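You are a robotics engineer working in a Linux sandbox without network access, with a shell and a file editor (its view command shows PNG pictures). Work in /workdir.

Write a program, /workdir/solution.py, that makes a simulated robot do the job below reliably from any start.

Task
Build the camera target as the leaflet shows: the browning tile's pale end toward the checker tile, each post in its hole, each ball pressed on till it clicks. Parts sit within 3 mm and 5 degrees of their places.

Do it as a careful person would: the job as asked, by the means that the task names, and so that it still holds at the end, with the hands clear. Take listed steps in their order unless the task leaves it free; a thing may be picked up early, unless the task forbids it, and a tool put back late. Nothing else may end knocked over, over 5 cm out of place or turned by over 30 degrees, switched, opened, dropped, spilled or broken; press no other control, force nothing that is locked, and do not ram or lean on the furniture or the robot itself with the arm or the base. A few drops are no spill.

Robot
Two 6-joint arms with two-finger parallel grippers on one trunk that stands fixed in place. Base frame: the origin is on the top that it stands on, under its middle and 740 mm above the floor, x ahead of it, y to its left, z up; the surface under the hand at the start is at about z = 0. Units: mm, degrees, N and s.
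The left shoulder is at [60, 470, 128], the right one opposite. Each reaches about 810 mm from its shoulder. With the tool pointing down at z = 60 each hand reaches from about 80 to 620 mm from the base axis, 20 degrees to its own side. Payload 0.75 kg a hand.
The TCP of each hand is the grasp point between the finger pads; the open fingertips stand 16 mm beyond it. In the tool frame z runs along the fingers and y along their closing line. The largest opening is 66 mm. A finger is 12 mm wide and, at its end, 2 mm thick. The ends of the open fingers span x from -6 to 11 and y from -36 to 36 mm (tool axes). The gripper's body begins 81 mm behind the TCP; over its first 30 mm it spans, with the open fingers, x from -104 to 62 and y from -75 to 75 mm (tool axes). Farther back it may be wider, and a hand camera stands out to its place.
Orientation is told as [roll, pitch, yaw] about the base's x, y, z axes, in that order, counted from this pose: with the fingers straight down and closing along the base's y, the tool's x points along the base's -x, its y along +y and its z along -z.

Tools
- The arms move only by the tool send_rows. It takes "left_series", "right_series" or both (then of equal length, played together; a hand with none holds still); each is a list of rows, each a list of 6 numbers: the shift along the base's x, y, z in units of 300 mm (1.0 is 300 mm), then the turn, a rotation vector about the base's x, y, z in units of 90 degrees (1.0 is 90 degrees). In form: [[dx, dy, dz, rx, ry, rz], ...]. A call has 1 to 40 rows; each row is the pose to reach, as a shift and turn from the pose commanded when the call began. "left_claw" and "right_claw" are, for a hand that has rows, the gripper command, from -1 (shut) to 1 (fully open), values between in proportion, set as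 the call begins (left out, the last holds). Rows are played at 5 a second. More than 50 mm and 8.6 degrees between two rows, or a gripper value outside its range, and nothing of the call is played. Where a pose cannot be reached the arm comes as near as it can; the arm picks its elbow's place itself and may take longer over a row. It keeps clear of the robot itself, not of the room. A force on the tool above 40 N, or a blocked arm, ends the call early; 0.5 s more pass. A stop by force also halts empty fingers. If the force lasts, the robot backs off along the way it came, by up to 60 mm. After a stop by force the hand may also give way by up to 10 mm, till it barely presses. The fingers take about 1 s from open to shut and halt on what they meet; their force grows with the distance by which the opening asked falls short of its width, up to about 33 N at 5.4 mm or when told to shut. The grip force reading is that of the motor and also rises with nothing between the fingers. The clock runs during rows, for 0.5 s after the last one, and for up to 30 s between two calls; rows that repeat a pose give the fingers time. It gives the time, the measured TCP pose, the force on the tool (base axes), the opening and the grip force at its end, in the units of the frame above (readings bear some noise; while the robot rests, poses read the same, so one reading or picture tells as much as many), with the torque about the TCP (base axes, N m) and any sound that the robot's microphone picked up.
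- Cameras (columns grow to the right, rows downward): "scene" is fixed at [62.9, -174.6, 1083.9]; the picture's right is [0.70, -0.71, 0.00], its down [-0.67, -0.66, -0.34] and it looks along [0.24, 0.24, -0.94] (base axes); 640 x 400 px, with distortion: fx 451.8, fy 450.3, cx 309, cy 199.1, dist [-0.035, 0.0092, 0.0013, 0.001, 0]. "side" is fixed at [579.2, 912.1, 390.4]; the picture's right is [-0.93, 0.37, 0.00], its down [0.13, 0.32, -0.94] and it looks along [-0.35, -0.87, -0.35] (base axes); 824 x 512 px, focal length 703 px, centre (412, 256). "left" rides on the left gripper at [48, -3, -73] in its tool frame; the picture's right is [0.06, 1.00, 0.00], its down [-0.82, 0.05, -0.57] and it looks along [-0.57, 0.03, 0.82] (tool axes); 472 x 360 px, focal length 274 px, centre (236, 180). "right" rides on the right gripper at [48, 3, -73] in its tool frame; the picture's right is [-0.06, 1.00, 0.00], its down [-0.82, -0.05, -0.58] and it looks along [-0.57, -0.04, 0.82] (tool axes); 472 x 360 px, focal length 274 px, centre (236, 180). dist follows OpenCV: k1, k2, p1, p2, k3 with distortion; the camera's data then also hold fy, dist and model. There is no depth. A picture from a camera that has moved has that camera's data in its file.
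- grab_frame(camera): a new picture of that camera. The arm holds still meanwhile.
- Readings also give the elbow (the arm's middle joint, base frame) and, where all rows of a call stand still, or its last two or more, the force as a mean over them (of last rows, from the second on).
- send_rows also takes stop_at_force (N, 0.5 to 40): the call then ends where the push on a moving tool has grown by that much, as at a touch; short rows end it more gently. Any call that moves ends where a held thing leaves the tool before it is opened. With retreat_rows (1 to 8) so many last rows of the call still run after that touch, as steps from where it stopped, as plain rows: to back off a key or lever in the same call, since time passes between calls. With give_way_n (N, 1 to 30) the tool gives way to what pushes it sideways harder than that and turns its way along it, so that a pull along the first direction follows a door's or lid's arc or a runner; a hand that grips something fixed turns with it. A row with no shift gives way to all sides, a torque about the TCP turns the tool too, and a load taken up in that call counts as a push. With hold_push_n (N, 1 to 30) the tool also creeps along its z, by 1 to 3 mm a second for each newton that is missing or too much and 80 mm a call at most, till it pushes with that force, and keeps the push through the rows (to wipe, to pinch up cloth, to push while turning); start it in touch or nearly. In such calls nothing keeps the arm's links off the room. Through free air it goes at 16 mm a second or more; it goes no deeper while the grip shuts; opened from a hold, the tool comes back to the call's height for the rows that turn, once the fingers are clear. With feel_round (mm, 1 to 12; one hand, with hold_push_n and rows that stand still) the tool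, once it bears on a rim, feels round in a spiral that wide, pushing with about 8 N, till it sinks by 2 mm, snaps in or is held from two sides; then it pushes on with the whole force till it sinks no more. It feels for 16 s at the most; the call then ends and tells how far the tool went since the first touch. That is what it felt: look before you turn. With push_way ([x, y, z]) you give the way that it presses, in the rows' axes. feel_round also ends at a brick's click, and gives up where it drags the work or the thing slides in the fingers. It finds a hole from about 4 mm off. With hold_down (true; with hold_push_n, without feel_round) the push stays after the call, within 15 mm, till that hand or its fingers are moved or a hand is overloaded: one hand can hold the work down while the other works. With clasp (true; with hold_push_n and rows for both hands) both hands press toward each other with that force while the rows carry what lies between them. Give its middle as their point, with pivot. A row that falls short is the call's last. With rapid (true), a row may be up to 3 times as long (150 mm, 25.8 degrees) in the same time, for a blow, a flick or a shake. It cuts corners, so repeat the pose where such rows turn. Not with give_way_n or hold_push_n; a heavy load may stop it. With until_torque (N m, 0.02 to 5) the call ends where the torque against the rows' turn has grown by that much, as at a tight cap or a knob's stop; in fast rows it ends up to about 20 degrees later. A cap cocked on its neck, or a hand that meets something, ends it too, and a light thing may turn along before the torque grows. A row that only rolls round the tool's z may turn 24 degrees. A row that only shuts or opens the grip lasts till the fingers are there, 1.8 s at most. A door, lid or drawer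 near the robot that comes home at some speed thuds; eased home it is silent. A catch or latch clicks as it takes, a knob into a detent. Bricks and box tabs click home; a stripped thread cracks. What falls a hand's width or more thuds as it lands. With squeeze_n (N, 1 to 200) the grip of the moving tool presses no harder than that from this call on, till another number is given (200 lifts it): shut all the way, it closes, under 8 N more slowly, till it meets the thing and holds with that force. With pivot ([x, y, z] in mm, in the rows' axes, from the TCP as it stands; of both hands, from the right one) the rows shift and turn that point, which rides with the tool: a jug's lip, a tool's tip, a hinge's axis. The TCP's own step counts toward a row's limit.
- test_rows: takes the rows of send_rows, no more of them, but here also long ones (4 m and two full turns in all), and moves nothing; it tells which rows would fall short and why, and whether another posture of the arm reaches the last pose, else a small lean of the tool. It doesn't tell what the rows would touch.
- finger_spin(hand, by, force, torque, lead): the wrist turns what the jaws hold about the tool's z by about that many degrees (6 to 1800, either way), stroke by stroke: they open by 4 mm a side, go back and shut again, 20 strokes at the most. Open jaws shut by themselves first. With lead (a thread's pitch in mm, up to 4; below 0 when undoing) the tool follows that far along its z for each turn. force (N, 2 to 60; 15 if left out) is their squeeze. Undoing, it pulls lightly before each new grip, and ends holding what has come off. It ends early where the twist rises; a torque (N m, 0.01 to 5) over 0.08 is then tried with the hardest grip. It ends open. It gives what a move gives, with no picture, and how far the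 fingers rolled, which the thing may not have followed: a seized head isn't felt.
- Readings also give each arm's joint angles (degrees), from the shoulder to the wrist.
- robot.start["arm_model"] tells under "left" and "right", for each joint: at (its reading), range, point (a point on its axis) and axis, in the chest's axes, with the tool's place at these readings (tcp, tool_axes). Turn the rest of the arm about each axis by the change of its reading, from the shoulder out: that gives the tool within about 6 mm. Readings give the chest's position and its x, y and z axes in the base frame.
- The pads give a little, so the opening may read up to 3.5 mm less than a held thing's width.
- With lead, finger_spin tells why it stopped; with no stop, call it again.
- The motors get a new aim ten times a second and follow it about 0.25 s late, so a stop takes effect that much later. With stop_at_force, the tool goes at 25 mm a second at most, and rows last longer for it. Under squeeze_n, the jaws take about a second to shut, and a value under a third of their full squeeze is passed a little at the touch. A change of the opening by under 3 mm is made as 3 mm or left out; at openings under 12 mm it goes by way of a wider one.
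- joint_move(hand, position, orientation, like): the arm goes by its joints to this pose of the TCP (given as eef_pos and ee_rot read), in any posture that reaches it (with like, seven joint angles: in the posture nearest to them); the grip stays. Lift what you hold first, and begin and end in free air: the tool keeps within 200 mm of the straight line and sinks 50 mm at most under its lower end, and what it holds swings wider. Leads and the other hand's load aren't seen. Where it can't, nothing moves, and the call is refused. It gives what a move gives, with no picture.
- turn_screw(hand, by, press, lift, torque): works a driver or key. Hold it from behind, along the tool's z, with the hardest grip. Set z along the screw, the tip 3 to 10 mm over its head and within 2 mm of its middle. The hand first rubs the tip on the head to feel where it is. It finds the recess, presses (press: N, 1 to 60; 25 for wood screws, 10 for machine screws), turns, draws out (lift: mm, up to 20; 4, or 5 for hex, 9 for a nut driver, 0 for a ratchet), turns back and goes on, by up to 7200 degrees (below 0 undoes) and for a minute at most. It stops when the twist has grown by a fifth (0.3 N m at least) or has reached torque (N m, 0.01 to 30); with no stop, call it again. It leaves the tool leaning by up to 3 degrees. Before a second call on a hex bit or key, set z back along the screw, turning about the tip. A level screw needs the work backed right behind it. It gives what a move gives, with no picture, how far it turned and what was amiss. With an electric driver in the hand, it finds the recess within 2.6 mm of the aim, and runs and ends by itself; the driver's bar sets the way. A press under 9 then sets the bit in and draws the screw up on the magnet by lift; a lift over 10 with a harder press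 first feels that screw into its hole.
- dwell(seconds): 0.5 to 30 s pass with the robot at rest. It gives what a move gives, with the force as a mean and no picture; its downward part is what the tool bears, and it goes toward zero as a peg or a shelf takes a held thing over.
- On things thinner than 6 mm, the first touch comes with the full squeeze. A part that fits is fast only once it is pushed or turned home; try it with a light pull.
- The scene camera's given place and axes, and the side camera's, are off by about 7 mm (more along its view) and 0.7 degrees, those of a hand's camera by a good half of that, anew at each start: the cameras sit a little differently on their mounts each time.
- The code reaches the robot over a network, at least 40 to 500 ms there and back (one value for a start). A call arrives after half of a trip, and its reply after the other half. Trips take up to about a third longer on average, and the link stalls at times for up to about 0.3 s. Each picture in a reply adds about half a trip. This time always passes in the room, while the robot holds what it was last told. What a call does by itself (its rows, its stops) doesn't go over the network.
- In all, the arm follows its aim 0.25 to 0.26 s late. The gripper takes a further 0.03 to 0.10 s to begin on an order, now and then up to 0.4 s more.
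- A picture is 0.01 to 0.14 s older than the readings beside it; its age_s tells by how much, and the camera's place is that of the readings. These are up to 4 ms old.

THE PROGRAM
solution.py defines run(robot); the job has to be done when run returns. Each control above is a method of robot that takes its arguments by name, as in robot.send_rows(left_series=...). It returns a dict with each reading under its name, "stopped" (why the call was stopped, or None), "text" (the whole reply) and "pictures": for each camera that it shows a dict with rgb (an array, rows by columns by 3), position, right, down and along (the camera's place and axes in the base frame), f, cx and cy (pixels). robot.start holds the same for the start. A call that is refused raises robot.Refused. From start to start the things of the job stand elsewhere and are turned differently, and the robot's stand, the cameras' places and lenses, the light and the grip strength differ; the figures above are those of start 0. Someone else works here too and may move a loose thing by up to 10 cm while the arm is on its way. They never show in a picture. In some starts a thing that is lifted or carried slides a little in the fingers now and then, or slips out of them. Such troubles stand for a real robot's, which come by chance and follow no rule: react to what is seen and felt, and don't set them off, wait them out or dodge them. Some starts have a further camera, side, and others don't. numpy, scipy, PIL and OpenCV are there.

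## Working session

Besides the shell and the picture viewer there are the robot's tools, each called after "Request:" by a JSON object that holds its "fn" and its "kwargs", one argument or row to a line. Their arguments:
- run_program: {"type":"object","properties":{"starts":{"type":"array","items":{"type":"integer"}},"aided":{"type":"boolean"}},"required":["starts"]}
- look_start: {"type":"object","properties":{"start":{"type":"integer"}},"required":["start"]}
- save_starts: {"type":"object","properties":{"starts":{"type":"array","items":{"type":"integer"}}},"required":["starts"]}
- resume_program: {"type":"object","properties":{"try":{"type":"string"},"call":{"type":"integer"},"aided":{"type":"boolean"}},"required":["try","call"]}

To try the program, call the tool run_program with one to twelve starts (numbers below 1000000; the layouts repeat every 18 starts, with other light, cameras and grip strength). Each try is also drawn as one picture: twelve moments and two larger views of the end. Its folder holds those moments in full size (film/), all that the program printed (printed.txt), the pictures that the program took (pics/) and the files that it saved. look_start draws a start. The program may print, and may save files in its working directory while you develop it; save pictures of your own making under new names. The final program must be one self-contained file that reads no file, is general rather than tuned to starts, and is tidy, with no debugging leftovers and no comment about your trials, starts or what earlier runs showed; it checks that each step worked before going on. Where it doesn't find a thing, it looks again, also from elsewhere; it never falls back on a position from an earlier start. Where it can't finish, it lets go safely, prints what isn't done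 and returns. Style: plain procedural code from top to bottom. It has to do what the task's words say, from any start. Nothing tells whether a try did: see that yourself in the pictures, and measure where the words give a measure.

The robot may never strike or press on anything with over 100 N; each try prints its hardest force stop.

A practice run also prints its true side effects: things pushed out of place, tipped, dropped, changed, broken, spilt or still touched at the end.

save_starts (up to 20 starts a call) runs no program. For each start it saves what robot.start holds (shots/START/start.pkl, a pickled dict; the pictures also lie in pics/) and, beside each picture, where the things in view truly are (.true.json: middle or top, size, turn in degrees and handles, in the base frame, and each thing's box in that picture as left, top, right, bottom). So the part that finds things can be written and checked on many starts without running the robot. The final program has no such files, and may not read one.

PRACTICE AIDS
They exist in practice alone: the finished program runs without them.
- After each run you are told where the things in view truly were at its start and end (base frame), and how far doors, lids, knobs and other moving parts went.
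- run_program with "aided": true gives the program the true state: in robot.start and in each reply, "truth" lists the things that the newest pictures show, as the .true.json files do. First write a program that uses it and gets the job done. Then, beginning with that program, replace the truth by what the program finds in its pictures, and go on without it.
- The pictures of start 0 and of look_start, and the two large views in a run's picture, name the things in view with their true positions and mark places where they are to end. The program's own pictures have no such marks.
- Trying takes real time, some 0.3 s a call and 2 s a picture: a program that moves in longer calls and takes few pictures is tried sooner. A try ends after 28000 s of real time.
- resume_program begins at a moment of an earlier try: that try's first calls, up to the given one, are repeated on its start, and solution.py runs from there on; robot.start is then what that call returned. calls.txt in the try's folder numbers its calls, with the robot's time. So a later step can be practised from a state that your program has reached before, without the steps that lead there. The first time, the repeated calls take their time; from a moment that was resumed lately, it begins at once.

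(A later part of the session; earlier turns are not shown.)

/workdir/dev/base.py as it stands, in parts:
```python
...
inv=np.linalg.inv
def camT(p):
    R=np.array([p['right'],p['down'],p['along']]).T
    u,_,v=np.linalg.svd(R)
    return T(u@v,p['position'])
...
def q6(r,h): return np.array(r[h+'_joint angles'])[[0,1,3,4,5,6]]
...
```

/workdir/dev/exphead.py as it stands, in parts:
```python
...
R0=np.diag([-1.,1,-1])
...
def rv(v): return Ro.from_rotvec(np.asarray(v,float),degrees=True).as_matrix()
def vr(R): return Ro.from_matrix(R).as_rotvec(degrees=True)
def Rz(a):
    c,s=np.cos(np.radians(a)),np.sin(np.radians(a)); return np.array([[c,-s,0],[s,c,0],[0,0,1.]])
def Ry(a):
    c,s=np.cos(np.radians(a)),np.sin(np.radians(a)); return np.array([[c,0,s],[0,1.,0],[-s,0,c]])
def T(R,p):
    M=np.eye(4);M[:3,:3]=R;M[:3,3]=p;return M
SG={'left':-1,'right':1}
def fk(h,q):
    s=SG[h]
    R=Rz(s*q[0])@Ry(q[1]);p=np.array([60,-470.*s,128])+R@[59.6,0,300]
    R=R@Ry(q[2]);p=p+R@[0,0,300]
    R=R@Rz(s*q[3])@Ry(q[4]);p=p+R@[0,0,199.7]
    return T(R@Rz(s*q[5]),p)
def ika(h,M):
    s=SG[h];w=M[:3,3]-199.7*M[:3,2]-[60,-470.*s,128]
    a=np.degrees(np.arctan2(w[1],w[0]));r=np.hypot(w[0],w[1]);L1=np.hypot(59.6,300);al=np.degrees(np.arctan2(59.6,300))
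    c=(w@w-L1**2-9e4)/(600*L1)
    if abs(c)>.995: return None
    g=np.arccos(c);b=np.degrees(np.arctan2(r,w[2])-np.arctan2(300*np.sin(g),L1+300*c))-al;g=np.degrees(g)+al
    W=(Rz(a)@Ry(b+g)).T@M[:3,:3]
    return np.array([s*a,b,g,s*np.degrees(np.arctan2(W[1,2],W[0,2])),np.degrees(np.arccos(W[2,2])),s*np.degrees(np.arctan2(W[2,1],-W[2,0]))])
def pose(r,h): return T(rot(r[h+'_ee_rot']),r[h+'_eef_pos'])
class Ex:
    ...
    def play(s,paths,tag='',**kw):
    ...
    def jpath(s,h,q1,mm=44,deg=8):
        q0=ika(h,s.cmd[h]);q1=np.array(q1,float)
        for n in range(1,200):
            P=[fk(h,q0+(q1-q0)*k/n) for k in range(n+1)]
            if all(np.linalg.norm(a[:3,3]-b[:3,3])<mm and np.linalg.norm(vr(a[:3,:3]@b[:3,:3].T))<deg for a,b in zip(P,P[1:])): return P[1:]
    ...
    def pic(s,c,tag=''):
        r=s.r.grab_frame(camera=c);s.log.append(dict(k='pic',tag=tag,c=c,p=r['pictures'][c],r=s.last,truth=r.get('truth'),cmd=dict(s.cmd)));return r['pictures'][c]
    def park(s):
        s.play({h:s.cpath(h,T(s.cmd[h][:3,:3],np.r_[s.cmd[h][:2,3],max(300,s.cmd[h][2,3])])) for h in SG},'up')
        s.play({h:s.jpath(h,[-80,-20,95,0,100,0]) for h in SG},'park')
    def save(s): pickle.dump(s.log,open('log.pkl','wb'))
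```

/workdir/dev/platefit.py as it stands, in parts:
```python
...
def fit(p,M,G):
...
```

```bash
cd /workdir; cat > tmp/t3.py <<'E'
import sys;sys.path.insert(0,'dev')
from platefit import *
from exphead import ika
L=pickle.load(open('runs/005_start9/log.pkl','rb'));h='left'
G={'ro': 10.29, 'ri': 5.22, 'y1': 62, 'y2': 12, 'cx': -58.2, 'cy': -50.1, 'bx': 48.2, 'by': -50.1, 'gi': 1.4, 'go': 3.06, 'h': 3.07, 'b': 0.51, 'zr': 0, 'hi': 4.37}
P=T(Rz(-90),[353,167,26])
q0=ika(h,L[3]['cmd'][h]);p0=L[3]['cmd'][h][:3,3]
for e in L[3:]:
    r=e['r'];M=pose(r,h);qc=ika(h,e['cmd'][h])
    if e['k']!='pic': print('%6s'%e['tag'],r['clock'],'q-qc',q6(r,h)-qc,'p',M[:3,3]-p0,'F',r[h+'_force'],r[h+'_ft_torque'])
    else:
        p=e['p'];Mc,m,rr=fit(p,inv(camT(p))@P,G);C=P@inv(Mc);Cr=camT(p);X=inv(M)@Cr
        print('        PIC X',X[:3,3],'dcam',C[:3,3]-Cr[:3,3],'drot',vr(C[:3,:3]@Cr[:3,:3].T),'dtcp',(C@inv(X))[:3,3]-M[:3,3])
E
time python3 tmp/t3.py
```

```text
     A 4.5 q-qc [-0.09  0.28  2.16 -0.2  -0.94 -0.19] p [ -3.6   5.3 -12.4] F [0.3, -0.8, -5.4] [-0.08, -0.01, -0.06]
     A 5.7 q-qc [-0.09  0.28  1.96 -0.2  -0.84 -0.19] p [ -3.7   5.3 -11.8] F [0.8, 0.8, -5.5] [-0.1, -0.06, -0.06]
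     A 6.8 q-qc [ 0.01  0.18  1.96 -0.2  -0.84 -0.19] p [ -3.6   5.1 -11.4] F [0.8, 1.7, -4.9] [-0.12, 0.01, -0.07]
     A 7.9 q-qc [ 0.01  0.18  1.86 -0.2  -0.74 -0.19] p [ -3.5   4.9 -11. ] F [0.7, 0.5, -4.3] [-0.1, -0.03, -0.05]
     A 11.6 q-qc [ 0.01  0.08  1.76 -0.2  -0.74 -0.09] p [ -3.3   4.6 -10.1] F [1.4, -0.3, -3.3] [-0.11, -0.03, -0.06]
        PIC X [ 49.04  -2.31 -73.08] dcam [4.36 3.88 5.07] drot [-0.48  1.03 -1.  ] dtcp [2.64 2.53 4.5 ]
  B0.3 12.6 q-qc [-0.19 -0.22  1.56 -0.2  -0.44 -0.39] p [-4.3  2.9 -7.1] F [-3.8, 5.5, -3.6] [-0.06, -0.14, -0.1]
        PIC X [ 49.01  -2.37 -72.88] dcam [4.41 3.91 5.2 ] drot [-0.46  1.03 -1.04] dtcp [2.67 2.55 4.63]
  B0.6 13.6 q-qc [-0.09 -0.52  1.66 -0.5  -0.54 -0.29] p [-6.6  0.8 -6.1] F [-5.0, 8.0, -3.2] [-0.06, -0.11, -0.13]
  B0.9 14.5 q-qc [-0.19 -0.42  1.26 -0.5  -0.24  0.11] p [-7.4 -1.8 -5.4] F [-6.5, 8.1, -2.9] [-0.04, -0.11, -0.13]
  B1.2 15.3 q-qc [ 0.01 -0.52  1.46 -0.5  -0.34  0.11] p [-10.3  -4.6  -6.3] F [-6.2, 8.4, -2.7] [-0.01, -0.16, -0.13]
        PIC X [ 49.04  -2.41 -73.01] dcam [4.37 4.02 5.08] drot [-0.45  1.03 -1.02] dtcp [2.63 2.7  4.52]
  B1.5 16.3 q-qc [ 0.01 -0.42  1.46 -0.6  -0.44  0.01] p [-12.   -7.2  -7.2] F [-6.4, 7.8, -2.8] [-0.04, -0.14, -0.14]
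  B1.8 17.2 q-qc [ 0.01 -0.52  1.66 -0.6  -0.64 -0.09] p [-14.1  -8.8  -7.8] F [-6.7, 9.0, -2.4] [-0.03, -0.12, -0.11]
  B2.1 18.0 q-qc [ 0.01 -0.72  1.66 -0.7  -0.54 -0.19] p [-16.3 -11.   -7.5] F [-6.8, 9.0, -2.5] [-0.09, -0.14, -0.1]
        PIC X [ 48.89  -2.48 -72.78] dcam [4.32 4.02 5.08] drot [-0.43  1.02 -1.03] dtcp [2.59 2.75 4.54]
  B2.4 19.0 q-qc [ 0.01 -0.52  1.46 -0.6  -0.34 -0.19] p [-18.4 -14.1  -8. ] F [-6.9, 8.9, -3.6] [-0.05, -0.16, -0.08]
  B2.7 19.9 q-qc [ 0.01 -0.42  1.36 -0.6  -0.44  0.21] p [-19.9 -17.1  -8.7] F [-5.7, 8.3, -3.6] [-0.04, -0.14, -0.08]
  B3.0 20.7 q-qc [ 0.11 -0.42  1.46 -0.7  -0.54  0.21] p [-22.8 -19.9  -9.9] F [-5.9, 8.7, -2.4] [-0.03, -0.15, -0.12]
        PIC X [ 48.76  -1.95 -72.55] dcam [3.89 3.8  5.17] drot [-0.44  0.97 -1.  ] dtcp [2.24 2.56 4.7 ]
  B2.7 21.7 q-qc [ 0.41 -0.12  0.96 -0.4  -0.04  0.51] p [-22.7 -19.8  -9.2] F [-7.1, 7.4, -2.6] [-0.04, -0.12, 0.06]
  B2.4 22.6 q-qc [ 0.41  0.18  0.66 -0.   -0.54  0.51] p [-19.4 -20.7  -9.1] F [3.1, -4.2, 2.2] [0.06, 0.14, 0.1]
  B2.1 23.5 q-qc [ 0.51  0.48  0.36 -0.3  -0.24  0.61] p [-16.5 -18.1  -9.4] F [5.8, -6.7, 1.4] [0.08, 0.07, 0.04]
        PIC X [ 48.96  -2.2  -72.94] dcam [4.17 3.65 5.05] drot [-0.41  1.   -1.  ] dtcp [2.47 2.43 4.53]
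  B1.8 24.6 q-qc [ 0.51  0.78  0.26 -0.2  -0.14  0.71] p [-14.7 -16.5 -10. ] F [6.8, -9.2, 0.1] [0.02, 0.16, 0.09]
  B1.5 25.4 q-qc [ 0.41  0.88  0.16 -0.1   0.16  0.61] p [-12.3 -13.5  -9.9] F [7.6, -9.3, 0.7] [-0.01, 0.12, 0.12]
  B1.2 26.3 q-qc [ 0.41  0.78  0.26 -0.   -0.04  0.01] p [-10.7 -11.   -9.1] F [8.1, -9.2, 1.2] [0.02, 0.09, 0.04]
        PIC X [ 48.8   -2.16 -73.  ] dcam [4.37 3.83 5.08] drot [-0.48  1.08 -1.03] dtcp [2.55 2.5  4.52]
  B0.9 27.4 q-qc [ 0.61  0.88  0.06 -0.1   0.16  0.31] p [-9.2 -9.4 -8.6] F [7.1, -9.1, 1.6] [0.01, 0.11, 0.13]
  B0.6 28.2 q-qc [ 0.51  0.58  0.56 -0.   -0.44  0.31] p [-7.3 -6.6 -7.9] F [6.4, -9.4, 1.3] [0.04, 0.12, 0.12]
  B0.3 29.0 q-qc [ 0.41  0.68  0.36  0.1  -0.14  0.31] p [-4.7 -3.9 -7.4] F [7.6, -9.0, 2.0] [0.0, 0.11, 0.14]
        PIC X [ 48.75  -2.35 -72.99] dcam [4.32 4.05 5.07] drot [-0.46  1.06 -1.04] dtcp [2.55 2.71 4.49]
  B0.0 30.1 q-qc [ 0.51  0.68  0.46 -0.1  -0.34  0.61] p [-2.7 -1.5 -6.9] F [6.9, -9.9, 1.7] [0.04, 0.15, 0.18]
 B-0.3 30.9 q-qc [ 0.41  0.88  0.16  0.1  -0.04  0.41] p [-0.3  0.6 -6.5] F [6.8, -8.0, 1.2] [-0.03, 0.09, 0.09]
 B-0.6 31.7 q-qc [ 0.61  0.78  0.36 -0.2  -0.34  0.61] p [ 1.4  2.7 -6. ] F [7.3, -7.6, 0.8] [-0.01, 0.12, 0.02]
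        PIC X [ 49.23  -2.17 -72.92] dcam [4.43 3.77 5.14] drot [-0.44  1.07 -1.03] dtcp [2.65 2.42 4.51]
 B-0.9 32.8 q-qc [ 0.61  0.78  0.26 -0.1  -0.04  0.71] p [ 2.5  5.1 -4.8] F [7.5, -9.7, 1.6] [0.04, 0.14, 0.11]
 B-1.2 33.6 q-qc [ 0.51  0.98  0.16 -0.    0.06  0.61] p [ 4.7  7.7 -5.1] F [6.7, -9.4, 0.6] [0.0, 0.14, 0.12]
 B-1.5 34.4 q-qc [ 0.61  0.88  0.16 -0.1  -0.14  0.41] p [ 6.5 10.  -4.2] F [7.2, -9.1, 1.5] [0.05, 0.13, 0.13]
        PIC X [ 48.85  -2.02 -72.85] dcam [4.19 3.8  5.13] drot [-0.44  1.05 -1.01] dtcp [2.46 2.47 4.49]
 B-1.8 35.5 q-qc [ 0.71  0.78  0.36 -0.2  -0.24  0.51] p [ 8.5 12.5 -3.5] F [7.0, -7.8, 1.8] [0.07, 0.16, 0.1]
 B-2.1 36.3 q-qc [ 0.41  0.88  0.16 -0.   -0.04  0.31] p [10.8 15.9 -2.7] F [7.7, -7.2, 1.9] [0.02, 0.13, 0.15]
 B-2.4 37.1 q-qc [ 0.61  0.68  0.46 -0.2  -0.34  0.61] p [12.  18.  -1.8] F [6.4, -8.4, 1.4] [0.05, 0.16, 0.14]
        PIC X [ 48.95  -2.42 -72.85] dcam [4.52 3.93 5.3 ] drot [-0.44  1.04 -1.03] dtcp [2.81 2.56 4.63]
 B-2.7 38.2 q-qc [ 0.41  0.68  0.26  0.1  -0.04  0.41] p [14.7 21.6 -0.7] F [7.4, -8.7, 1.4] [0.04, 0.15, 0.14]
 B-3.0 39.0 q-qc [ 0.51  0.48  0.46 -0.   -0.24  0.61] p [15.4 23.8  0.4] F [7.5, -8.8, 1.6] [0.04, 0.17, 0.16]
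 B-2.7 39.9 q-qc [ 0.21  0.18  0.76 -0.3  -0.54  0.31] p [15.2 23.9  0.3] F [2.4, -3.6, -1.7] [-0.07, -0.13, 0.05]
        PIC X [ 48.83  -2.3  -72.81] dcam [4.3  3.93 5.31] drot [-0.42  1.05 -1.03] dtcp [2.59 2.56 4.61]
 B-2.4 40.9 q-qc [-0.09 -0.12  1.06 -0.3  -0.44  0.01] p [13.5 24.1  0.4] F [-2.0, 3.6, -1.9] [-0.03, -0.1, -0.11]
 B-2.1 41.7 q-qc [-0.19 -0.32  1.26 -0.3  -0.34 -0.19] p [11.5 22.4  0.3] F [-6.8, 7.5, -3.7] [0.03, -0.15, -0.13]
 B-1.8 42.5 q-qc [-0.19 -0.52  1.46 -0.3  -0.44 -0.39] p [ 9.3 20.4 -0.5] F [-6.8, 8.5, -2.4] [-0.01, -0.12, -0.11]
        PIC X [ 49.13  -2.22 -72.97] dcam [4.32 3.99 5.13] drot [-0.47  1.05 -1.05] dtcp [2.58 2.56 4.48]
 B-1.5 43.6 q-qc [-0.19 -0.72  1.56 -0.2  -0.34 -0.39] p [ 6.5 18.7 -0.1] F [-7.3, 6.9, -2.9] [-0.03, -0.11, -0.08]
 B-1.2 44.4 q-qc [-0.29 -0.62  1.56 -0.2  -0.34 -0.49] p [ 5.1 16.6 -1.1] F [-6.0, 6.4, -3.0] [-0.04, -0.12, -0.1]
 B-0.9 45.2 q-qc [-0.09 -0.72  1.56 -0.3  -0.44 -0.29] p [ 2.6 12.6 -1.2] F [-6.4, 7.1, -3.5] [-0.02, -0.13, -0.11]
        PIC X [ 48.63  -2.56 -72.14] dcam [4.33 3.99 5.26] drot [-0.47  1.03 -1.04] dtcp [2.63 2.61 4.66]
 B-0.6 46.3 q-qc [-0.09 -0.72  1.66 -0.5  -0.64 -0.29] p [ 1.8 10.4 -2.1] F [-6.2, 6.9, -3.0] [-0.04, -0.1, -0.14]
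 B-0.3 47.1 q-qc [-0.19 -0.52  1.36 -0.3  -0.44 -0.09] p [ 0.3  7.8 -2.9] F [-7.0, 7.6, -2.4] [-0.06, -0.11, -0.05]
 B-0.0 48.0 q-qc [-0.09 -0.52  1.26 -0.3  -0.24 -0.09] p [-2.1  5.1 -2.6] F [-6.1, 6.9, -2.4] [-0.03, -0.11, -0.13]
        PIC X [ 48.91  -2.9  -72.97] dcam [4.41 4.12 4.9 ] drot [-0.46  1.04 -1.03] dtcp [2.68 2.76 4.3 ]
     C 50.6 q-qc [ 0.11  0.38  0.46 -0.2  -0.04  0.01] p [-1.6  1.5 -4.9] F [4.3, -4.1, 2.3] [0.08, 0.07, 0.07]
        PIC X [ 48.7   -2.44 -72.63] dcam [4.25 3.88 5.2 ] drot [-0.49  1.05 -1.05] dtcp [2.5  2.49 4.62]
     C 53.3 q-qc [ 0.21  0.18  0.86 -0.2  -0.64  0.11] p [-2.1  1.  -5.4] F [-0.7, -0.3, -0.5] [-0.02, -0.15, 0.06]
        PIC X [ 48.76  -2.7  -72.66] dcam [4.51 4.06 5.2 ] drot [-0.46  1.05 -1.02] dtcp [2.77 2.72 4.6 ]
     C 56.5 q-qc [ 0.11  0.18  0.66 -0.3   0.06  0.41] p [-2.1  2.3 -4.6] F [-0.5, 1.0, 0.1] [0.04, 0.1, 0.17]
        PIC X [ 49.23  -2.5  -73.03] dcam [4.61 3.95 5.02] drot [-0.47  1.06 -1.06] dtcp [2.84 2.56 4.41]
     C 59.7 q-qc [ 0.01  0.28  0.86 -0.4  -0.54 -0.19] p [-0.3  2.1 -6.4] F [3.7, -3.4, -0.7] [-0.01, -0.14, -0.07]
        PIC X [ 49.17  -2.23 -72.78] dcam [4.37 3.84 5.3 ] drot [-0.45  1.05 -1.02] dtcp [2.62 2.51 4.7 ]
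    D0 61.2 q-qc [ 0.21 -0.62  1.46 -0.3  -0.24  0.01] p [-32.4 -27.9  -9.9] F [-7.6, 8.7, -3.2] [-0.05, -0.13, -0.15]
    D1 62.0 q-qc [ 0.71  0.88 -0.04 -0.    0.56  0.91] p [-4.2 -2.4 -5.5] F [7.1, -7.7, 1.0] [-0.01, 0.15, 0.13]
    Dw 63.1 q-qc [ 0.71  0.78  0.16 -0.    0.46  0.81] p [-4.6 -1.7 -5.9] F [7.8, -8.1, 2.1] [0.04, 0.14, 0.12]
    D0 64.4 q-qc [ 0.21 -0.52  1.36 -0.6  -0.34  0.31] p [-31.3 -28.2 -10.9] F [-5.9, 8.6, -3.6] [-0.05, -0.14, -0.13]
    D3 65.6 q-qc [0.31 0.88 0.06 0.1  0.16 0.41] p [-2.2 -1.1 -6.7] F [7.1, -9.5, 1.0] [0.02, 0.13, 0.13]
    Dw 66.7 q-qc [ 0.31  0.88  0.16 -0.    0.16  0.41] p [-2.3 -1.  -6.7] F [7.6, -8.2, 0.9] [0.05, 0.14, 0.11]
    D0 68.0 q-qc [ 0.01 -0.52  1.56 -0.4  -0.44 -0.19] p [-30.3 -26.8 -12. ] F [-6.8, 8.6, -3.2] [-0.06, -0.1, -0.09]
   D10 70.6 q-qc [ 0.61  0.78  0.36 -0.2  -0.14  0.61] p [-3.  -2.1 -7.1] F [7.3, -9.3, 1.2] [0.07, 0.12, 0.13]
    Dw 71.7 q-qc [ 0.51  0.68  0.36 -0.2  -0.24  0.61] p [-2.6 -1.6 -7. ] F [6.9, -9.3, 0.7] [0.04, 0.11, 0.13]
    D0 73.0 q-qc [ 0.31  0.48  0.36 -0.2  -0.04  0.51] p [22.6 34.1  2.8] F [8.1, -7.6, 1.3] [-0.02, 0.15, 0.17]
    D1 73.8 q-qc [-0.09 -0.62  1.26 -0.5  -0.24 -0.59] p [-2.1  5.4 -2.4] F [-7.0, 7.1, -3.5] [0.02, -0.13, -0.11]
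    Dw 74.9 q-qc [ 0.01 -0.52  1.16 -0.5  -0.14 -0.49] p [-2.1  4.6 -2.3] F [-6.2, 7.5, -3.1] [-0.04, -0.15, -0.13]
    D0 76.2 q-qc [ 0.21  0.58  0.16 -0.1   0.16  0.31] p [23.  34.5  3.2] F [8.4, -7.4, 2.4] [0.01, 0.15, 0.11]
    D3 77.4 q-qc [ 0.01 -0.42  0.96 -0.5  -0.04 -0.19] p [-1.8  4.5 -2. ] F [-5.9, 8.0, -3.3] [-0.01, -0.12, -0.13]
    Dw 78.5 q-qc [ 0.01 -0.32  0.86 -0.4   0.16 -0.19] p [-1.8  4.  -2. ] F [-7.3, 7.0, -3.0] [-0.01, -0.14, -0.14]
    D0 79.8 q-qc [ 0.41  0.68  0.26 -0.2  -0.24  0.31] p [22.9 33.   2.1] F [7.0, -7.8, 1.4] [0.01, 0.15, 0.13]
   D10 82.4 q-qc [-0.09 -0.62  1.46 -0.5  -0.44 -0.29] p [-1.9  5.9 -3.5] F [-7.0, 8.4, -3.5] [-0.03, -0.14, -0.15]
    Dw 83.5 q-qc [-0.09 -0.62  1.46 -0.5  -0.44 -0.29] p [-1.9  5.7 -3.3] F [-6.3, 8.9, -2.7] [-0.01, -0.11, -0.13]
real	0m16.184s
user	0m15.834s
sys	0m0.197s
```

```bash
cd /workdir; cat dev/exphead.py - > solution.py <<'E'
def run(robot):
    e=Ex(robot)
    tr={t['name']:t for t in robot.start['truth']}
    P=np.array(tr['target plate']['centre'])
    e.park();e.pic('scene','park')
    if 'side' in robot.start['pictures']: e.pic('side','park')
    Lf=np.array(tr['leaflet']['centre']) if 'leaflet' in tr else np.array([610,-130,133])
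    rng=np.random.default_rng(int(P[0]))
    for h in SG:
        sh=np.array([60,-470*SG[h]])
        Q=[]
        for it in range(20000):
            p=np.array([rng.uniform(150,520),-SG[h]*rng.uniform(-150,520),rng.uniform(150,300)])
            if len(Q)<7 and np.hypot(*(p-P)[:2])>200: continue
            d=p[:2]-sh;az=np.degrees(np.arctan2(d[1],d[0]))
            R=Rz(az)@Ry(-rng.uniform(-15,55))@rv([rng.uniform(-15,15),0,0])@R0@Rz(rng.uniform(-110,110))
            M=T(R,p);q=ika(h,M)
            if q is None or q[4]<25 or q[4]>118 or abs(q[3])>60 or q[1]>62 or q[2]>150 or q[2]<28 or abs(q[5])>140: continue
            if abs(p[1]-Lf[1])<330 and p[0]+115>Lf[0]-96+(p[2]+40)*.73: continue
            c=p+R@[48,0,-73];v=R.T@(P-c);a=v@[-.57,0,.82]
            if a<0 or abs(v[1]/a)>.25 or not -.42<v@[-.82,0,-.57]/a<-.2 or a>480: continue
            Q.append(q)
            if len(Q)==12: break
        cur=np.array([0,-20,95,0,100,0.]);e.play({h:e.jpath(h,cur)},'in')
        while Q:
            i=np.argmin([np.abs((q-cur)*[3,2,2,1,1,1]).max() for q in Q]);cur=Q.pop(i)
            e.play({h:e.jpath(h,cur)+[fk(h,cur)]},'cal');e.pic(h,'cal')
        e.play({h:e.jpath(h,[0,-20,95,0,100,0.])+[]},'out')
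        e.pic(h,'open')
        e.play({h:[e.cmd[h]]*4},'half',**{h+'_claw':-.3});e.pic(h,'half')
        e.play({h:e.jpath(h,[-80,-20,95,0,100,0.])},'out')
    e.save()
E
```

```text
(no output)
```

Request:
{"fn": "run_program", "kwargs": {
  "starts": [18,19,20,23,26,30,32,34],
  "aided": true
}}

```text
start 18: the program crashed; ended at 1 s after 1 calls; force stops 0; side effects: none; picture: runs/006_start18/film.png
truly, at the start (base frame, mm): target plate middle [193.0, 174.0, 13.0], turned -83.0 degrees; checker tile middle [391.0, -56.0, 8.0], turned -75.0 degrees; browning tile middle [270.0, -347.0, 8.0], turned -6.0 degrees; red post middle [427.0, 349.0, 13.0], turned 160.0 degrees; blue post middle [493.0, 249.0, 51.0], turned -11.0 degrees; green post middle [452.0, 463.0, 44.0], turned 134.0 degrees; yellow post middle [345.0, 245.0, 36.0], turned -93.0 degrees; purple post middle [237.0, 428.0, 29.0], turned -48.0 degrees; marker ball middle [480.0, 113.0, 14.0], turned -42.0 degrees; marker ball middle [370.0, -215.0, 14.0], turned 179.0 degrees; marker ball middle [147.0, -117.0, 14.0], turned -173.0 degrees; marker ball middle [353.0, -310.0, 14.0], turned 15.0 degrees; marker ball middle [452.0, -172.0, 14.0], turned -124.0 degrees; peg strip middle [300.0, -150.0, 7.0], turned -90.0 degrees; leaflet middle [624.0, -110.0, 133.0], turned -90.0 degrees; post block middle [350.0, 430.0, 10.0], turned -90.0 degrees
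truly, at the end (base frame, mm): target plate middle [193.0, 174.0, 13.0], turned -83.0 degrees; checker tile middle [391.0, -56.0, 8.0], turned -75.0 degrees; browning tile middle [270.0, -347.0, 8.0], turned -6.0 degrees; red post middle [427.0, 349.0, 13.0], turned 160.0 degrees; blue post middle [493.0, 249.0, 51.0], turned -11.0 degrees; green post middle [452.0, 463.0, 44.0], turned 134.0 degrees; yellow post middle [345.0, 245.0, 36.0], turned -93.0 degrees; purple post middle [237.0, 428.0, 29.0], turned -48.0 degrees; marker ball middle [480.0, 113.0, 14.0], turned -42.0 degrees; marker ball middle [370.0, -215.0, 14.0], turned 179.0 degrees; marker ball middle [147.0, -117.0, 14.0], turned -173.0 degrees; marker ball middle [353.0, -310.0, 14.0], turned 15.0 degrees; marker ball middle [452.0, -172.0, 14.0], turned -124.0 degrees; peg strip middle [300.0, -150.0, 7.0], turned -90.0 degrees; leaflet middle [624.0, -110.0, 133.0], turned -90.0 degrees; post block middle [350.0, 430.0, 10.0], turned -90.0 degrees
Traceback (most recent call last):
  File "solution.py", line 66, in run
    e.park();e.pic('scene','park')
    ~~~~~~^^
  File "solution.py", line 60, in park
    s.play({h:s.jpath(h,[-80,-20,95,0,100,0]) for h in SG},'park')
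              ~~~~~~~^^^^^^^^^^^^^^^^^^^^^^^^
  File "solution.py", line 47, in jpath
    P=[fk(h,q0+(q1-q0)*k/n) for k in range(n+1)]
                ~~^~~
TypeError: unsupported operand type(s) for -: 'float' and 'NoneType'

start 19: the program ran to its end; ended at 113 s after 64 calls; force stops 0; side effects: none; picture: runs/006_start19/film.png
truly, at the start (base frame, mm): target plate middle [258.0, 114.0, 13.0], turned -92.0 degrees; checker tile middle [313.0, -131.0, 8.0], turned -123.0 degrees; browning tile middle [307.0, -286.0, 8.0], turned -78.0 degrees; red post middle [291.0, 617.0, 13.0], turned -75.0 degrees; blue post middle [406.0, 423.0, 51.0], turned 46.0 degrees; green post middle [146.0, 321.0, 12.0], turned -112.0 degrees; yellow post middle [78.0, 153.0, 36.0], turned -24.0 degrees; purple post middle [186.0, 393.0, 29.0], turned 98.0 degrees; marker ball middle [410.0, 142.0, 14.0], turned -152.0 degrees; marker ball middle [63.0, 83.0, 14.0], turned -46.0 degrees; marker ball middle [130.0, 77.0, 14.0], turned -121.0 degrees; marker ball middle [150.0, -260.0, 14.0], turned -86.0 degrees; marker ball middle [107.0, -183.0, 14.0], turned 71.0 degrees; post block middle [250.0, 430.0, 10.0], turned -90.0 degrees; leaflet middle [504.0, -132.0, 133.0], turned -91.0 degrees; peg strip middle [200.0, -150.0, 7.0], turned -90.0 degrees
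truly, at the end (base frame, mm): target plate middle [258.0, 114.0, 13.0], turned -92.0 degrees; checker tile middle [313.0, -131.0, 8.0], turned -123.0 degrees; browning tile middle [307.0, -286.0, 8.0], turned -78.0 degrees; red post middle [291.0, 617.0, 13.0], turned -75.0 degrees; blue post middle [406.0, 423.0, 51.0], turned 46.0 degrees; green post middle [146.0, 321.0, 12.0], turned -112.0 degrees; yellow post middle [78.0, 153.0, 36.0], turned -24.0 degrees; purple post middle [186.0, 393.0, 29.0], turned 98.0 degrees; marker ball middle [410.0, 142.0, 14.0], turned -152.0 degrees; marker ball middle [63.0, 83.0, 14.0], turned -46.0 degrees; marker ball middle [130.0, 77.0, 14.0], turned -121.0 degrees; marker ball middle [150.0, -260.0, 14.0], turned -86.0 degrees; marker ball middle [107.0, -183.0, 14.0], turned 71.0 degrees; post block middle [250.0, 430.0, 10.0], turned -90.0 degrees

start 20: the program ran to its end; ended at 85 s after 64 calls; force stops 0; side effects: none; picture: runs/006_start20/film.png
truly, at the start (base frame, mm): target plate middle [355.0, -49.0, 13.0], turned -93.0 degrees; checker tile middle [272.0, -534.0, 8.0], turned 104.0 degrees; browning tile middle [359.0, -435.0, 8.0], turned -73.0 degrees; red post middle [187.0, 348.0, 13.0], turned -1.0 degrees; blue post middle [372.0, 175.0, 51.0], turned 144.0 degrees; green post middle [168.0, 92.0, 44.0], turned 38.0 degrees; yellow post middle [398.0, 336.0, 36.0], turned -3.0 degrees; purple post middle [468.0, 216.0, 29.0], turned -126.0 degrees; marker ball middle [323.0, -333.0, 14.0], turned -45.0 degrees; marker ball middle [399.0, -327.0, 14.0], turned -117.0 degrees; marker ball middle [163.0, -8.0, 14.0], turned 151.0 degrees; marker ball middle [374.0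, -241.0, 14.0], turned 140.0 degrees; marker ball middle [142.0, -246.0, 14.0], turned 83.0 degrees; post block middle [300.0, 230.0, 10.0], turned -90.0 degrees; peg strip middle [250.0, -350.0, 7.0], turned -90.0 degrees; leaflet middle [563.0, -332.0, 133.0], turned -91.0 degrees
truly, at the end (base frame, mm): target plate middle [355.0, -49.0, 13.0], turned -93.0 degrees; checker tile middle [272.0, -534.0, 8.0], turned 104.0 degrees; browning tile middle [359.0, -435.0, 8.0], turned -73.0 degrees; red post middle [187.0, 348.0, 13.0], turned -1.0 degrees; blue post middle [372.0, 175.0, 51.0], turned 144.0 degrees; green post middle [168.0, 92.0, 44.0], turned 38.0 degrees; yellow post middle [398.0, 336.0, 36.0], turned -3.0 degrees; purple post middle [468.0, 216.0, 29.0], turned -126.0 degrees; marker ball middle [323.0, -333.0, 14.0], turned -45.0 degrees; marker ball middle [399.0, -327.0, 14.0], turned -117.0 degrees; marker ball middle [163.0, -8.0, 14.0], turned 151.0 degrees; marker ball middle [374.0, -241.0, 14.0], turned 140.0 degrees; marker ball middle [142.0, -246.0, 14.0], turned 83.0 degrees

start 23: the program crashed; ended at 1 s after 1 calls; force stops 0; side effects: none; picture: runs/006_start23/film.png
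truly, at the start (base frame, mm): target plate middle [250.0, 90.0, 13.0], turned 69.0 degrees; checker tile middle [453.0, -145.0, 8.0], turned 79.0 degrees; browning tile middle [392.0, -339.0, 8.0], turned -165.0 degrees; red post middle [181.0, 295.0, 13.0], turned 29.0 degrees; blue post middle [338.0, 578.0, 51.0], turned 139.0 degrees; green post middle [530.0, 184.0, 44.0], turned 119.0 degrees; yellow post middle [555.0, 353.0, 36.0], turned -16.0 degrees; purple post middle [471.0, 309.0, 29.0], turned -40.0 degrees; marker ball middle [161.0, -367.0, 14.0], turned -170.0 degrees; marker ball middle [442.0, -31.0, 14.0], turned -17.0 degrees; marker ball middle [240.0, -143.0, 14.0], turned -143.0 degrees; marker ball middle [76.0, -127.0, 14.0], turned -112.0 degrees; marker ball middle [349.0, -128.0, 14.0], turned -59.0 degrees; post block middle [350.0, 380.0, 10.0], turned -90.0 degrees; peg strip middle [300.0, -200.0, 7.0], turned -90.0 degrees; leaflet middle [620.0, -184.0, 133.0], turned -92.0 degrees
truly, at the end (base frame, mm): target plate middle [250.0, 90.0, 13.0], turned 69.0 degrees; checker tile middle [453.0, -145.0, 8.0], turned 79.0 degrees; browning tile middle [392.0, -339.0, 8.0], turned -165.0 degrees; red post middle [181.0, 295.0, 13.0], turned 29.0 degrees; blue post middle [338.0, 578.0, 51.0], turned 139.0 degrees; green post middle [530.0, 184.0, 44.0], turned 119.0 degrees; yellow post middle [555.0, 353.0, 36.0], turned -16.0 degrees; purple post middle [471.0, 309.0, 29.0], turned -40.0 degrees; marker ball middle [161.0, -367.0, 14.0], turned -170.0 degrees; marker ball middle [442.0, -31.0, 14.0], turned -17.0 degrees; marker ball middle [240.0, -143.0, 14.0], turned -143.0 degrees; marker ball middle [76.0, -127.0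, 14.0], turned -112.0 degrees; marker ball middle [349.0, -128.0, 14.0], turned -59.0 degrees; post block middle [350.0, 380.0, 10.0], turned -90.0 degrees; peg strip middle [300.0, -200.0, 7.0], turned -90.0 degrees; leaflet middle [620.0, -184.0, 133.0], turned -92.0 degrees
Traceback (most recent call last):
  File "solution.py", line 66, in run
    e.park();e.pic('scene','park')
    ~~~~~~^^
  File "solution.py", line 60, in park
    s.play({h:s.jpath(h,[-80,-20,95,0,100,0]) for h in SG},'park')
              ~~~~~~~^^^^^^^^^^^^^^^^^^^^^^^^
  File "solution.py", line 47, in jpath
    P=[fk(h,q0+(q1-q0)*k/n) for k in range(n+1)]
                ~~^~~
TypeError: unsupported operand type(s) for -: 'float' and 'NoneType'

start 26: the program ran to its end; ended at 86 s after 64 calls; force stops 0; side effects: none; picture: runs/006_start26/film.png
truly, at the start (base frame, mm): target plate middle [333.0, -7.0, 13.0], turned 5.0 degrees; checker tile middle [411.0, -182.0, 8.0], turned 12.0 degrees; browning tile middle [445.0, -407.0, 8.0], turned -74.0 degrees; red post middle [495.0, 296.0, 13.0], turned -16.0 degrees; blue post middle [338.0, 178.0, 51.0], turned 18.0 degrees; green post middle [248.0, 287.0, 44.0], turned 178.0 degrees; yellow post middle [277.0, 129.0, 36.0], turned 22.0 degrees; purple post middle [373.0, 526.0, 29.0], turned -86.0 degrees; marker ball middle [379.0, -290.0, 14.0], turned 120.0 degrees; marker ball middle [292.0, -261.0, 22.0], turned 6.0 degrees; marker ball middle [220.0, -310.0, 14.0], turned 156.0 degrees; marker ball middle [377.0, -362.0, 14.0], turned 114.0 degrees; marker ball middle [188.0, -397.0, 14.0], turned -24.0 degrees; peg strip middle [300.0, -250.0, 7.0], turned -90.0 degrees; post block middle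 [350.0, 330.0, 10.0], turned -90.0 degrees; leaflet middle [627.0, -173.0, 133.0], turned -90.0 degrees
truly, at the end (base frame, mm): target plate middle [333.0, -7.0, 13.0], turned 5.0 degrees; checker tile middle [411.0, -182.0, 8.0], turned 12.0 degrees; browning tile middle [445.0, -407.0, 8.0], turned -74.0 degrees; red post middle [495.0, 296.0, 13.0], turned -16.0 degrees; blue post middle [338.0, 178.0, 51.0], turned 18.0 degrees; green post middle [248.0, 287.0, 44.0], turned 178.0 degrees; yellow post middle [277.0, 129.0, 36.0], turned 22.0 degrees; purple post middle [373.0, 526.0, 29.0], turned -86.0 degrees; marker ball middle [379.0, -290.0, 14.0], turned 120.0 degrees; marker ball middle [292.0, -261.0, 22.0], turned 6.0 degrees; marker ball middle [220.0, -310.0, 14.0], turned 156.0 degrees; marker ball middle [377.0, -362.0, 14.0], turned 114.0 degrees; marker ball middle [188.0, -397.0, 14.0], turned -24.0 degrees

start 30: the program ran to its end; ended at 84 s after 64 calls; force stops 0; side effects: none; picture: runs/006_start30/film.png
truly, at the start (base frame, mm): target plate middle [334.0, -30.0, 13.0], turned 88.0 degrees; checker tile middle [124.0, -63.0, 8.0], turned -24.0 degrees; browning tile middle [379.0, -306.0, 8.0], turned -164.0 degrees; red post middle [223.0, 284.0, 16.0], turned -90.0 degrees; blue post middle [101.0, 33.0, 51.0], turned 73.0 degrees; green post middle [152.0, 110.0, 44.0], turned -65.0 degrees; yellow post middle [519.0, 303.0, 36.0], turned 67.0 degrees; purple post middle [194.0, 364.0, 29.0], turned -63.0 degrees; marker ball middle [337.0, -396.0, 14.0], turned -145.0 degrees; marker ball middle [141.0, -252.0, 14.0], turned -82.0 degrees; marker ball middle [250.0, -487.0, 14.0], turned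 92.0 degrees; marker ball middle [200.0, 27.0, 14.0], turned -83.0 degrees; marker ball middle [148.0, -350.0, 14.0], turned -23.0 degrees; post block middle [305.0, 287.0, 10.0], turned -89.0 degrees; peg strip middle [250.0, -300.0, 7.0], turned -90.0 degrees; leaflet middle [564.0, -263.0, 133.0], turned -87.0 degrees
truly, at the end (base frame, mm): target plate middle [334.0, -30.0, 13.0], turned 88.0 degrees; checker tile middle [124.0, -63.0, 8.0], turned -24.0 degrees; browning tile middle [379.0, -306.0, 8.0], turned -164.0 degrees; red post middle [223.0, 284.0, 16.0], turned -90.0 degrees; blue post middle [101.0, 33.0, 51.0], turned 73.0 degrees; green post middle [152.0, 110.0, 44.0], turned -65.0 degrees; yellow post middle [519.0, 303.0, 36.0], turned 67.0 degrees; purple post middle [194.0, 364.0, 29.0], turned -63.0 degrees; marker ball middle [337.0, -396.0, 14.0], turned -145.0 degrees; marker ball middle [141.0, -252.0, 14.0], turned -82.0 degrees; marker ball middle [250.0, -487.0, 14.0], turned 92.0 degrees; marker ball middle [200.0, 27.0, 14.0], turned -83.0 degrees; marker ball middle [148.0, -350.0, 14.0], turned -23.0 degrees

start 32: the program crashed; ended at 1 s after 1 calls; force stops 0; side effects: none; picture: runs/006_start32/film.png
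truly, at the start (base frame, mm): target plate middle [196.0, 12.0, 13.0], turned 4.0 degrees; checker tile middle [389.0, -105.0, 8.0], turned 149.0 degrees; browning tile middle [368.0, -256.0, 8.0], turned -127.0 degrees; red post middle [432.0, 359.0, 13.0], turned -168.0 degrees; blue post middle [165.0, 196.0, 51.0], turned 7.0 degrees; green post middle [362.0, 297.0, 44.0], turned -156.0 degrees; yellow post middle [446.0, 176.0, 36.0], turned 12.0 degrees; purple post middle [422.0, 98.0, 29.0], turned -148.0 degrees; marker ball middle [219.0, -446.0, 14.0], turned -72.0 degrees; marker ball middle [390.0, 33.0, 14.0], turned 118.0 degrees; marker ball middle [258.0, -297.0, 22.0], turned -104.0 degrees; marker ball middle [101.0, -209.0, 14.0], turned -28.0 degrees; marker ball middle [150.0, -365.0, 14.0], turned -88.0 degrees; leaflet middle [559.0, -158.0, 133.0], turned -86.0 degrees; post block middle [300.0, 280.0, 10.0], turned -90.0 degrees; peg strip middle [235.0, -268.0, 7.0], turned -82.0 degrees
truly, at the end (base frame, mm): target plate middle [196.0, 12.0, 13.0], turned 4.0 degrees; checker tile middle [389.0, -105.0, 8.0], turned 149.0 degrees; browning tile middle [368.0, -256.0, 8.0], turned -127.0 degrees; red post middle [432.0, 359.0, 13.0], turned -168.0 degrees; blue post middle [165.0, 196.0, 51.0], turned 7.0 degrees; green post middle [362.0, 297.0, 44.0], turned -156.0 degrees; yellow post middle [446.0, 176.0, 36.0], turned 12.0 degrees; purple post middle [422.0, 98.0, 29.0], turned -148.0 degrees; marker ball middle [219.0, -446.0, 14.0], turned -72.0 degrees; marker ball middle [390.0, 33.0, 14.0], turned 118.0 degrees; marker ball middle [258.0, -297.0, 22.0], turned -104.0 degrees; marker ball middle [101.0, -209.0, 14.0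], turned -28.0 degrees; marker ball middle [150.0, -365.0, 14.0], turned -88.0 degrees; post block middle [300.0, 280.0, 10.0], turned -90.0 degrees; leaflet middle [559.0, -158.0, 133.0], turned -86.0 degrees; peg strip middle [235.0, -268.0, 7.0], turned -82.0 degrees
Traceback (most recent call last):
  File "solution.py", line 66, in run
    e.park();e.pic('scene','park')
    ~~~~~~^^
  File "solution.py", line 60, in park
    s.play({h:s.jpath(h,[-80,-20,95,0,100,0]) for h in SG},'park')
              ~~~~~~~^^^^^^^^^^^^^^^^^^^^^^^^
  File "solution.py", line 47, in jpath
    P=[fk(h,q0+(q1-q0)*k/n) for k in range(n+1)]
                ~~^~~
TypeError: unsupported operand type(s) for -: 'float' and 'NoneType'

start 34: the program crashed; ended at 1 s after 1 calls; force stops 0; side effects: none; picture: runs/006_start34/film.png
truly, at the start (base frame, mm): target plate middle [235.0, -16.0, 13.0], turned -88.0 degrees; checker tile middle [80.0, -161.0, 8.0], turned -98.0 degrees; browning tile middle [351.0, -369.0, 8.0], turned 100.0 degrees; red post middle [334.0, 471.0, 13.0], turned -93.0 degrees; blue post middle [194.0, 287.0, 51.0], turned 113.0 degrees; green post middle [409.0, -14.0, 44.0], turned 165.0 degrees; yellow post middle [187.0, 390.0, 36.0], turned -31.0 degrees; purple post middle [508.0, 194.0, 13.0], turned -67.0 degrees; marker ball middle [221.0, -469.0, 14.0], turned -87.0 degrees; marker ball middle [378.0, -153.0, 14.0], turned 53.0 degrees; marker ball middle [358.0, -278.0, 14.0], turned 90.0 degrees; marker ball middle [397.0, -215.0, 14.0], turned -56.0 degrees; marker ball middle [102.0, -280.0, 14.0], turned 168.0 degrees; leaflet middle [562.0, -191.0, 133.0], turned -92.0 degrees; peg strip middle [250.0, -300.0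, 7.0], turned -90.0 degrees; post block middle [370.0, 269.0, 10.0], turned -65.0 degrees
truly, at the end (base frame, mm): target plate middle [235.0, -16.0, 13.0], turned -88.0 degrees; checker tile middle [80.0, -161.0, 8.0], turned -98.0 degrees; browning tile middle [351.0, -369.0, 8.0], turned 100.0 degrees; red post middle [334.0, 471.0, 13.0], turned -93.0 degrees; blue post middle [194.0, 287.0, 51.0], turned 113.0 degrees; green post middle [409.0, -14.0, 44.0], turned 165.0 degrees; yellow post middle [187.0, 390.0, 36.0], turned -31.0 degrees; purple post middle [508.0, 194.0, 13.0], turned -67.0 degrees; marker ball middle [221.0, -469.0, 14.0], turned -87.0 degrees; marker ball middle [378.0, -153.0, 14.0], turned 53.0 degrees; marker ball middle [358.0, -278.0, 14.0], turned 90.0 degrees; marker ball middle [397.0, -215.0, 14.0], turned -56.0 degrees; marker ball middle [102.0, -280.0, 14.0], turned 168.0 degrees; leaflet middle [562.0, -191.0, 133.0], turned -92.0 degrees; post block middle [370.0, 269.0, 10.0], turned -65.0 degrees; peg strip middle [250.0, -300.0, 7.0], turned -90.0 degrees
Traceback (most recent call last):
  File "solution.py", line 66, in run
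    e.park();e.pic('scene','park')
    ~~~~~~^^
  File "solution.py", line 60, in park
    s.play({h:s.jpath(h,[-80,-20,95,0,100,0]) for h in SG},'park')
              ~~~~~~~^^^^^^^^^^^^^^^^^^^^^^^^
  File "solution.py", line 47, in jpath
    P=[fk(h,q0+(q1-q0)*k/n) for k in range(n+1)]
                ~~^~~
TypeError: unsupported operand type(s) for -: 'float' and 'NoneType'
```

```bash
cd /workdir; ls -la --time-style=full-iso runs/*/log.pkl; df -h . | tail -1
```

```text
-rw-r--r-- 1 agent agent 10826865 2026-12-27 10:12:49.796266039 +0000 runs/004_start9/log.pkl
-rw-r--r-- 1 agent agent 13093150 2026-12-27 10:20:52.896282689 +0000 runs/005_start9/log.pkl
-rw-r--r-- 1 agent agent 19589746 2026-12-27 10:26:01.716293332 +0000 runs/006_start19/log.pkl
-rw-r--r-- 1 agent agent 19584407 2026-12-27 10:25:33.320292353 +0000 runs/006_start20/log.pkl
-rw-r--r-- 1 agent agent 19585165 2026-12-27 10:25:55.576293120 +0000 runs/006_start26/log.pkl
-rw-r--r-- 1 agent agent 19584145 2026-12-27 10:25:33.568292362 +0000 runs/006_start30/log.pkl
/dev/vda        252G  1.7G   80G   2% /
```

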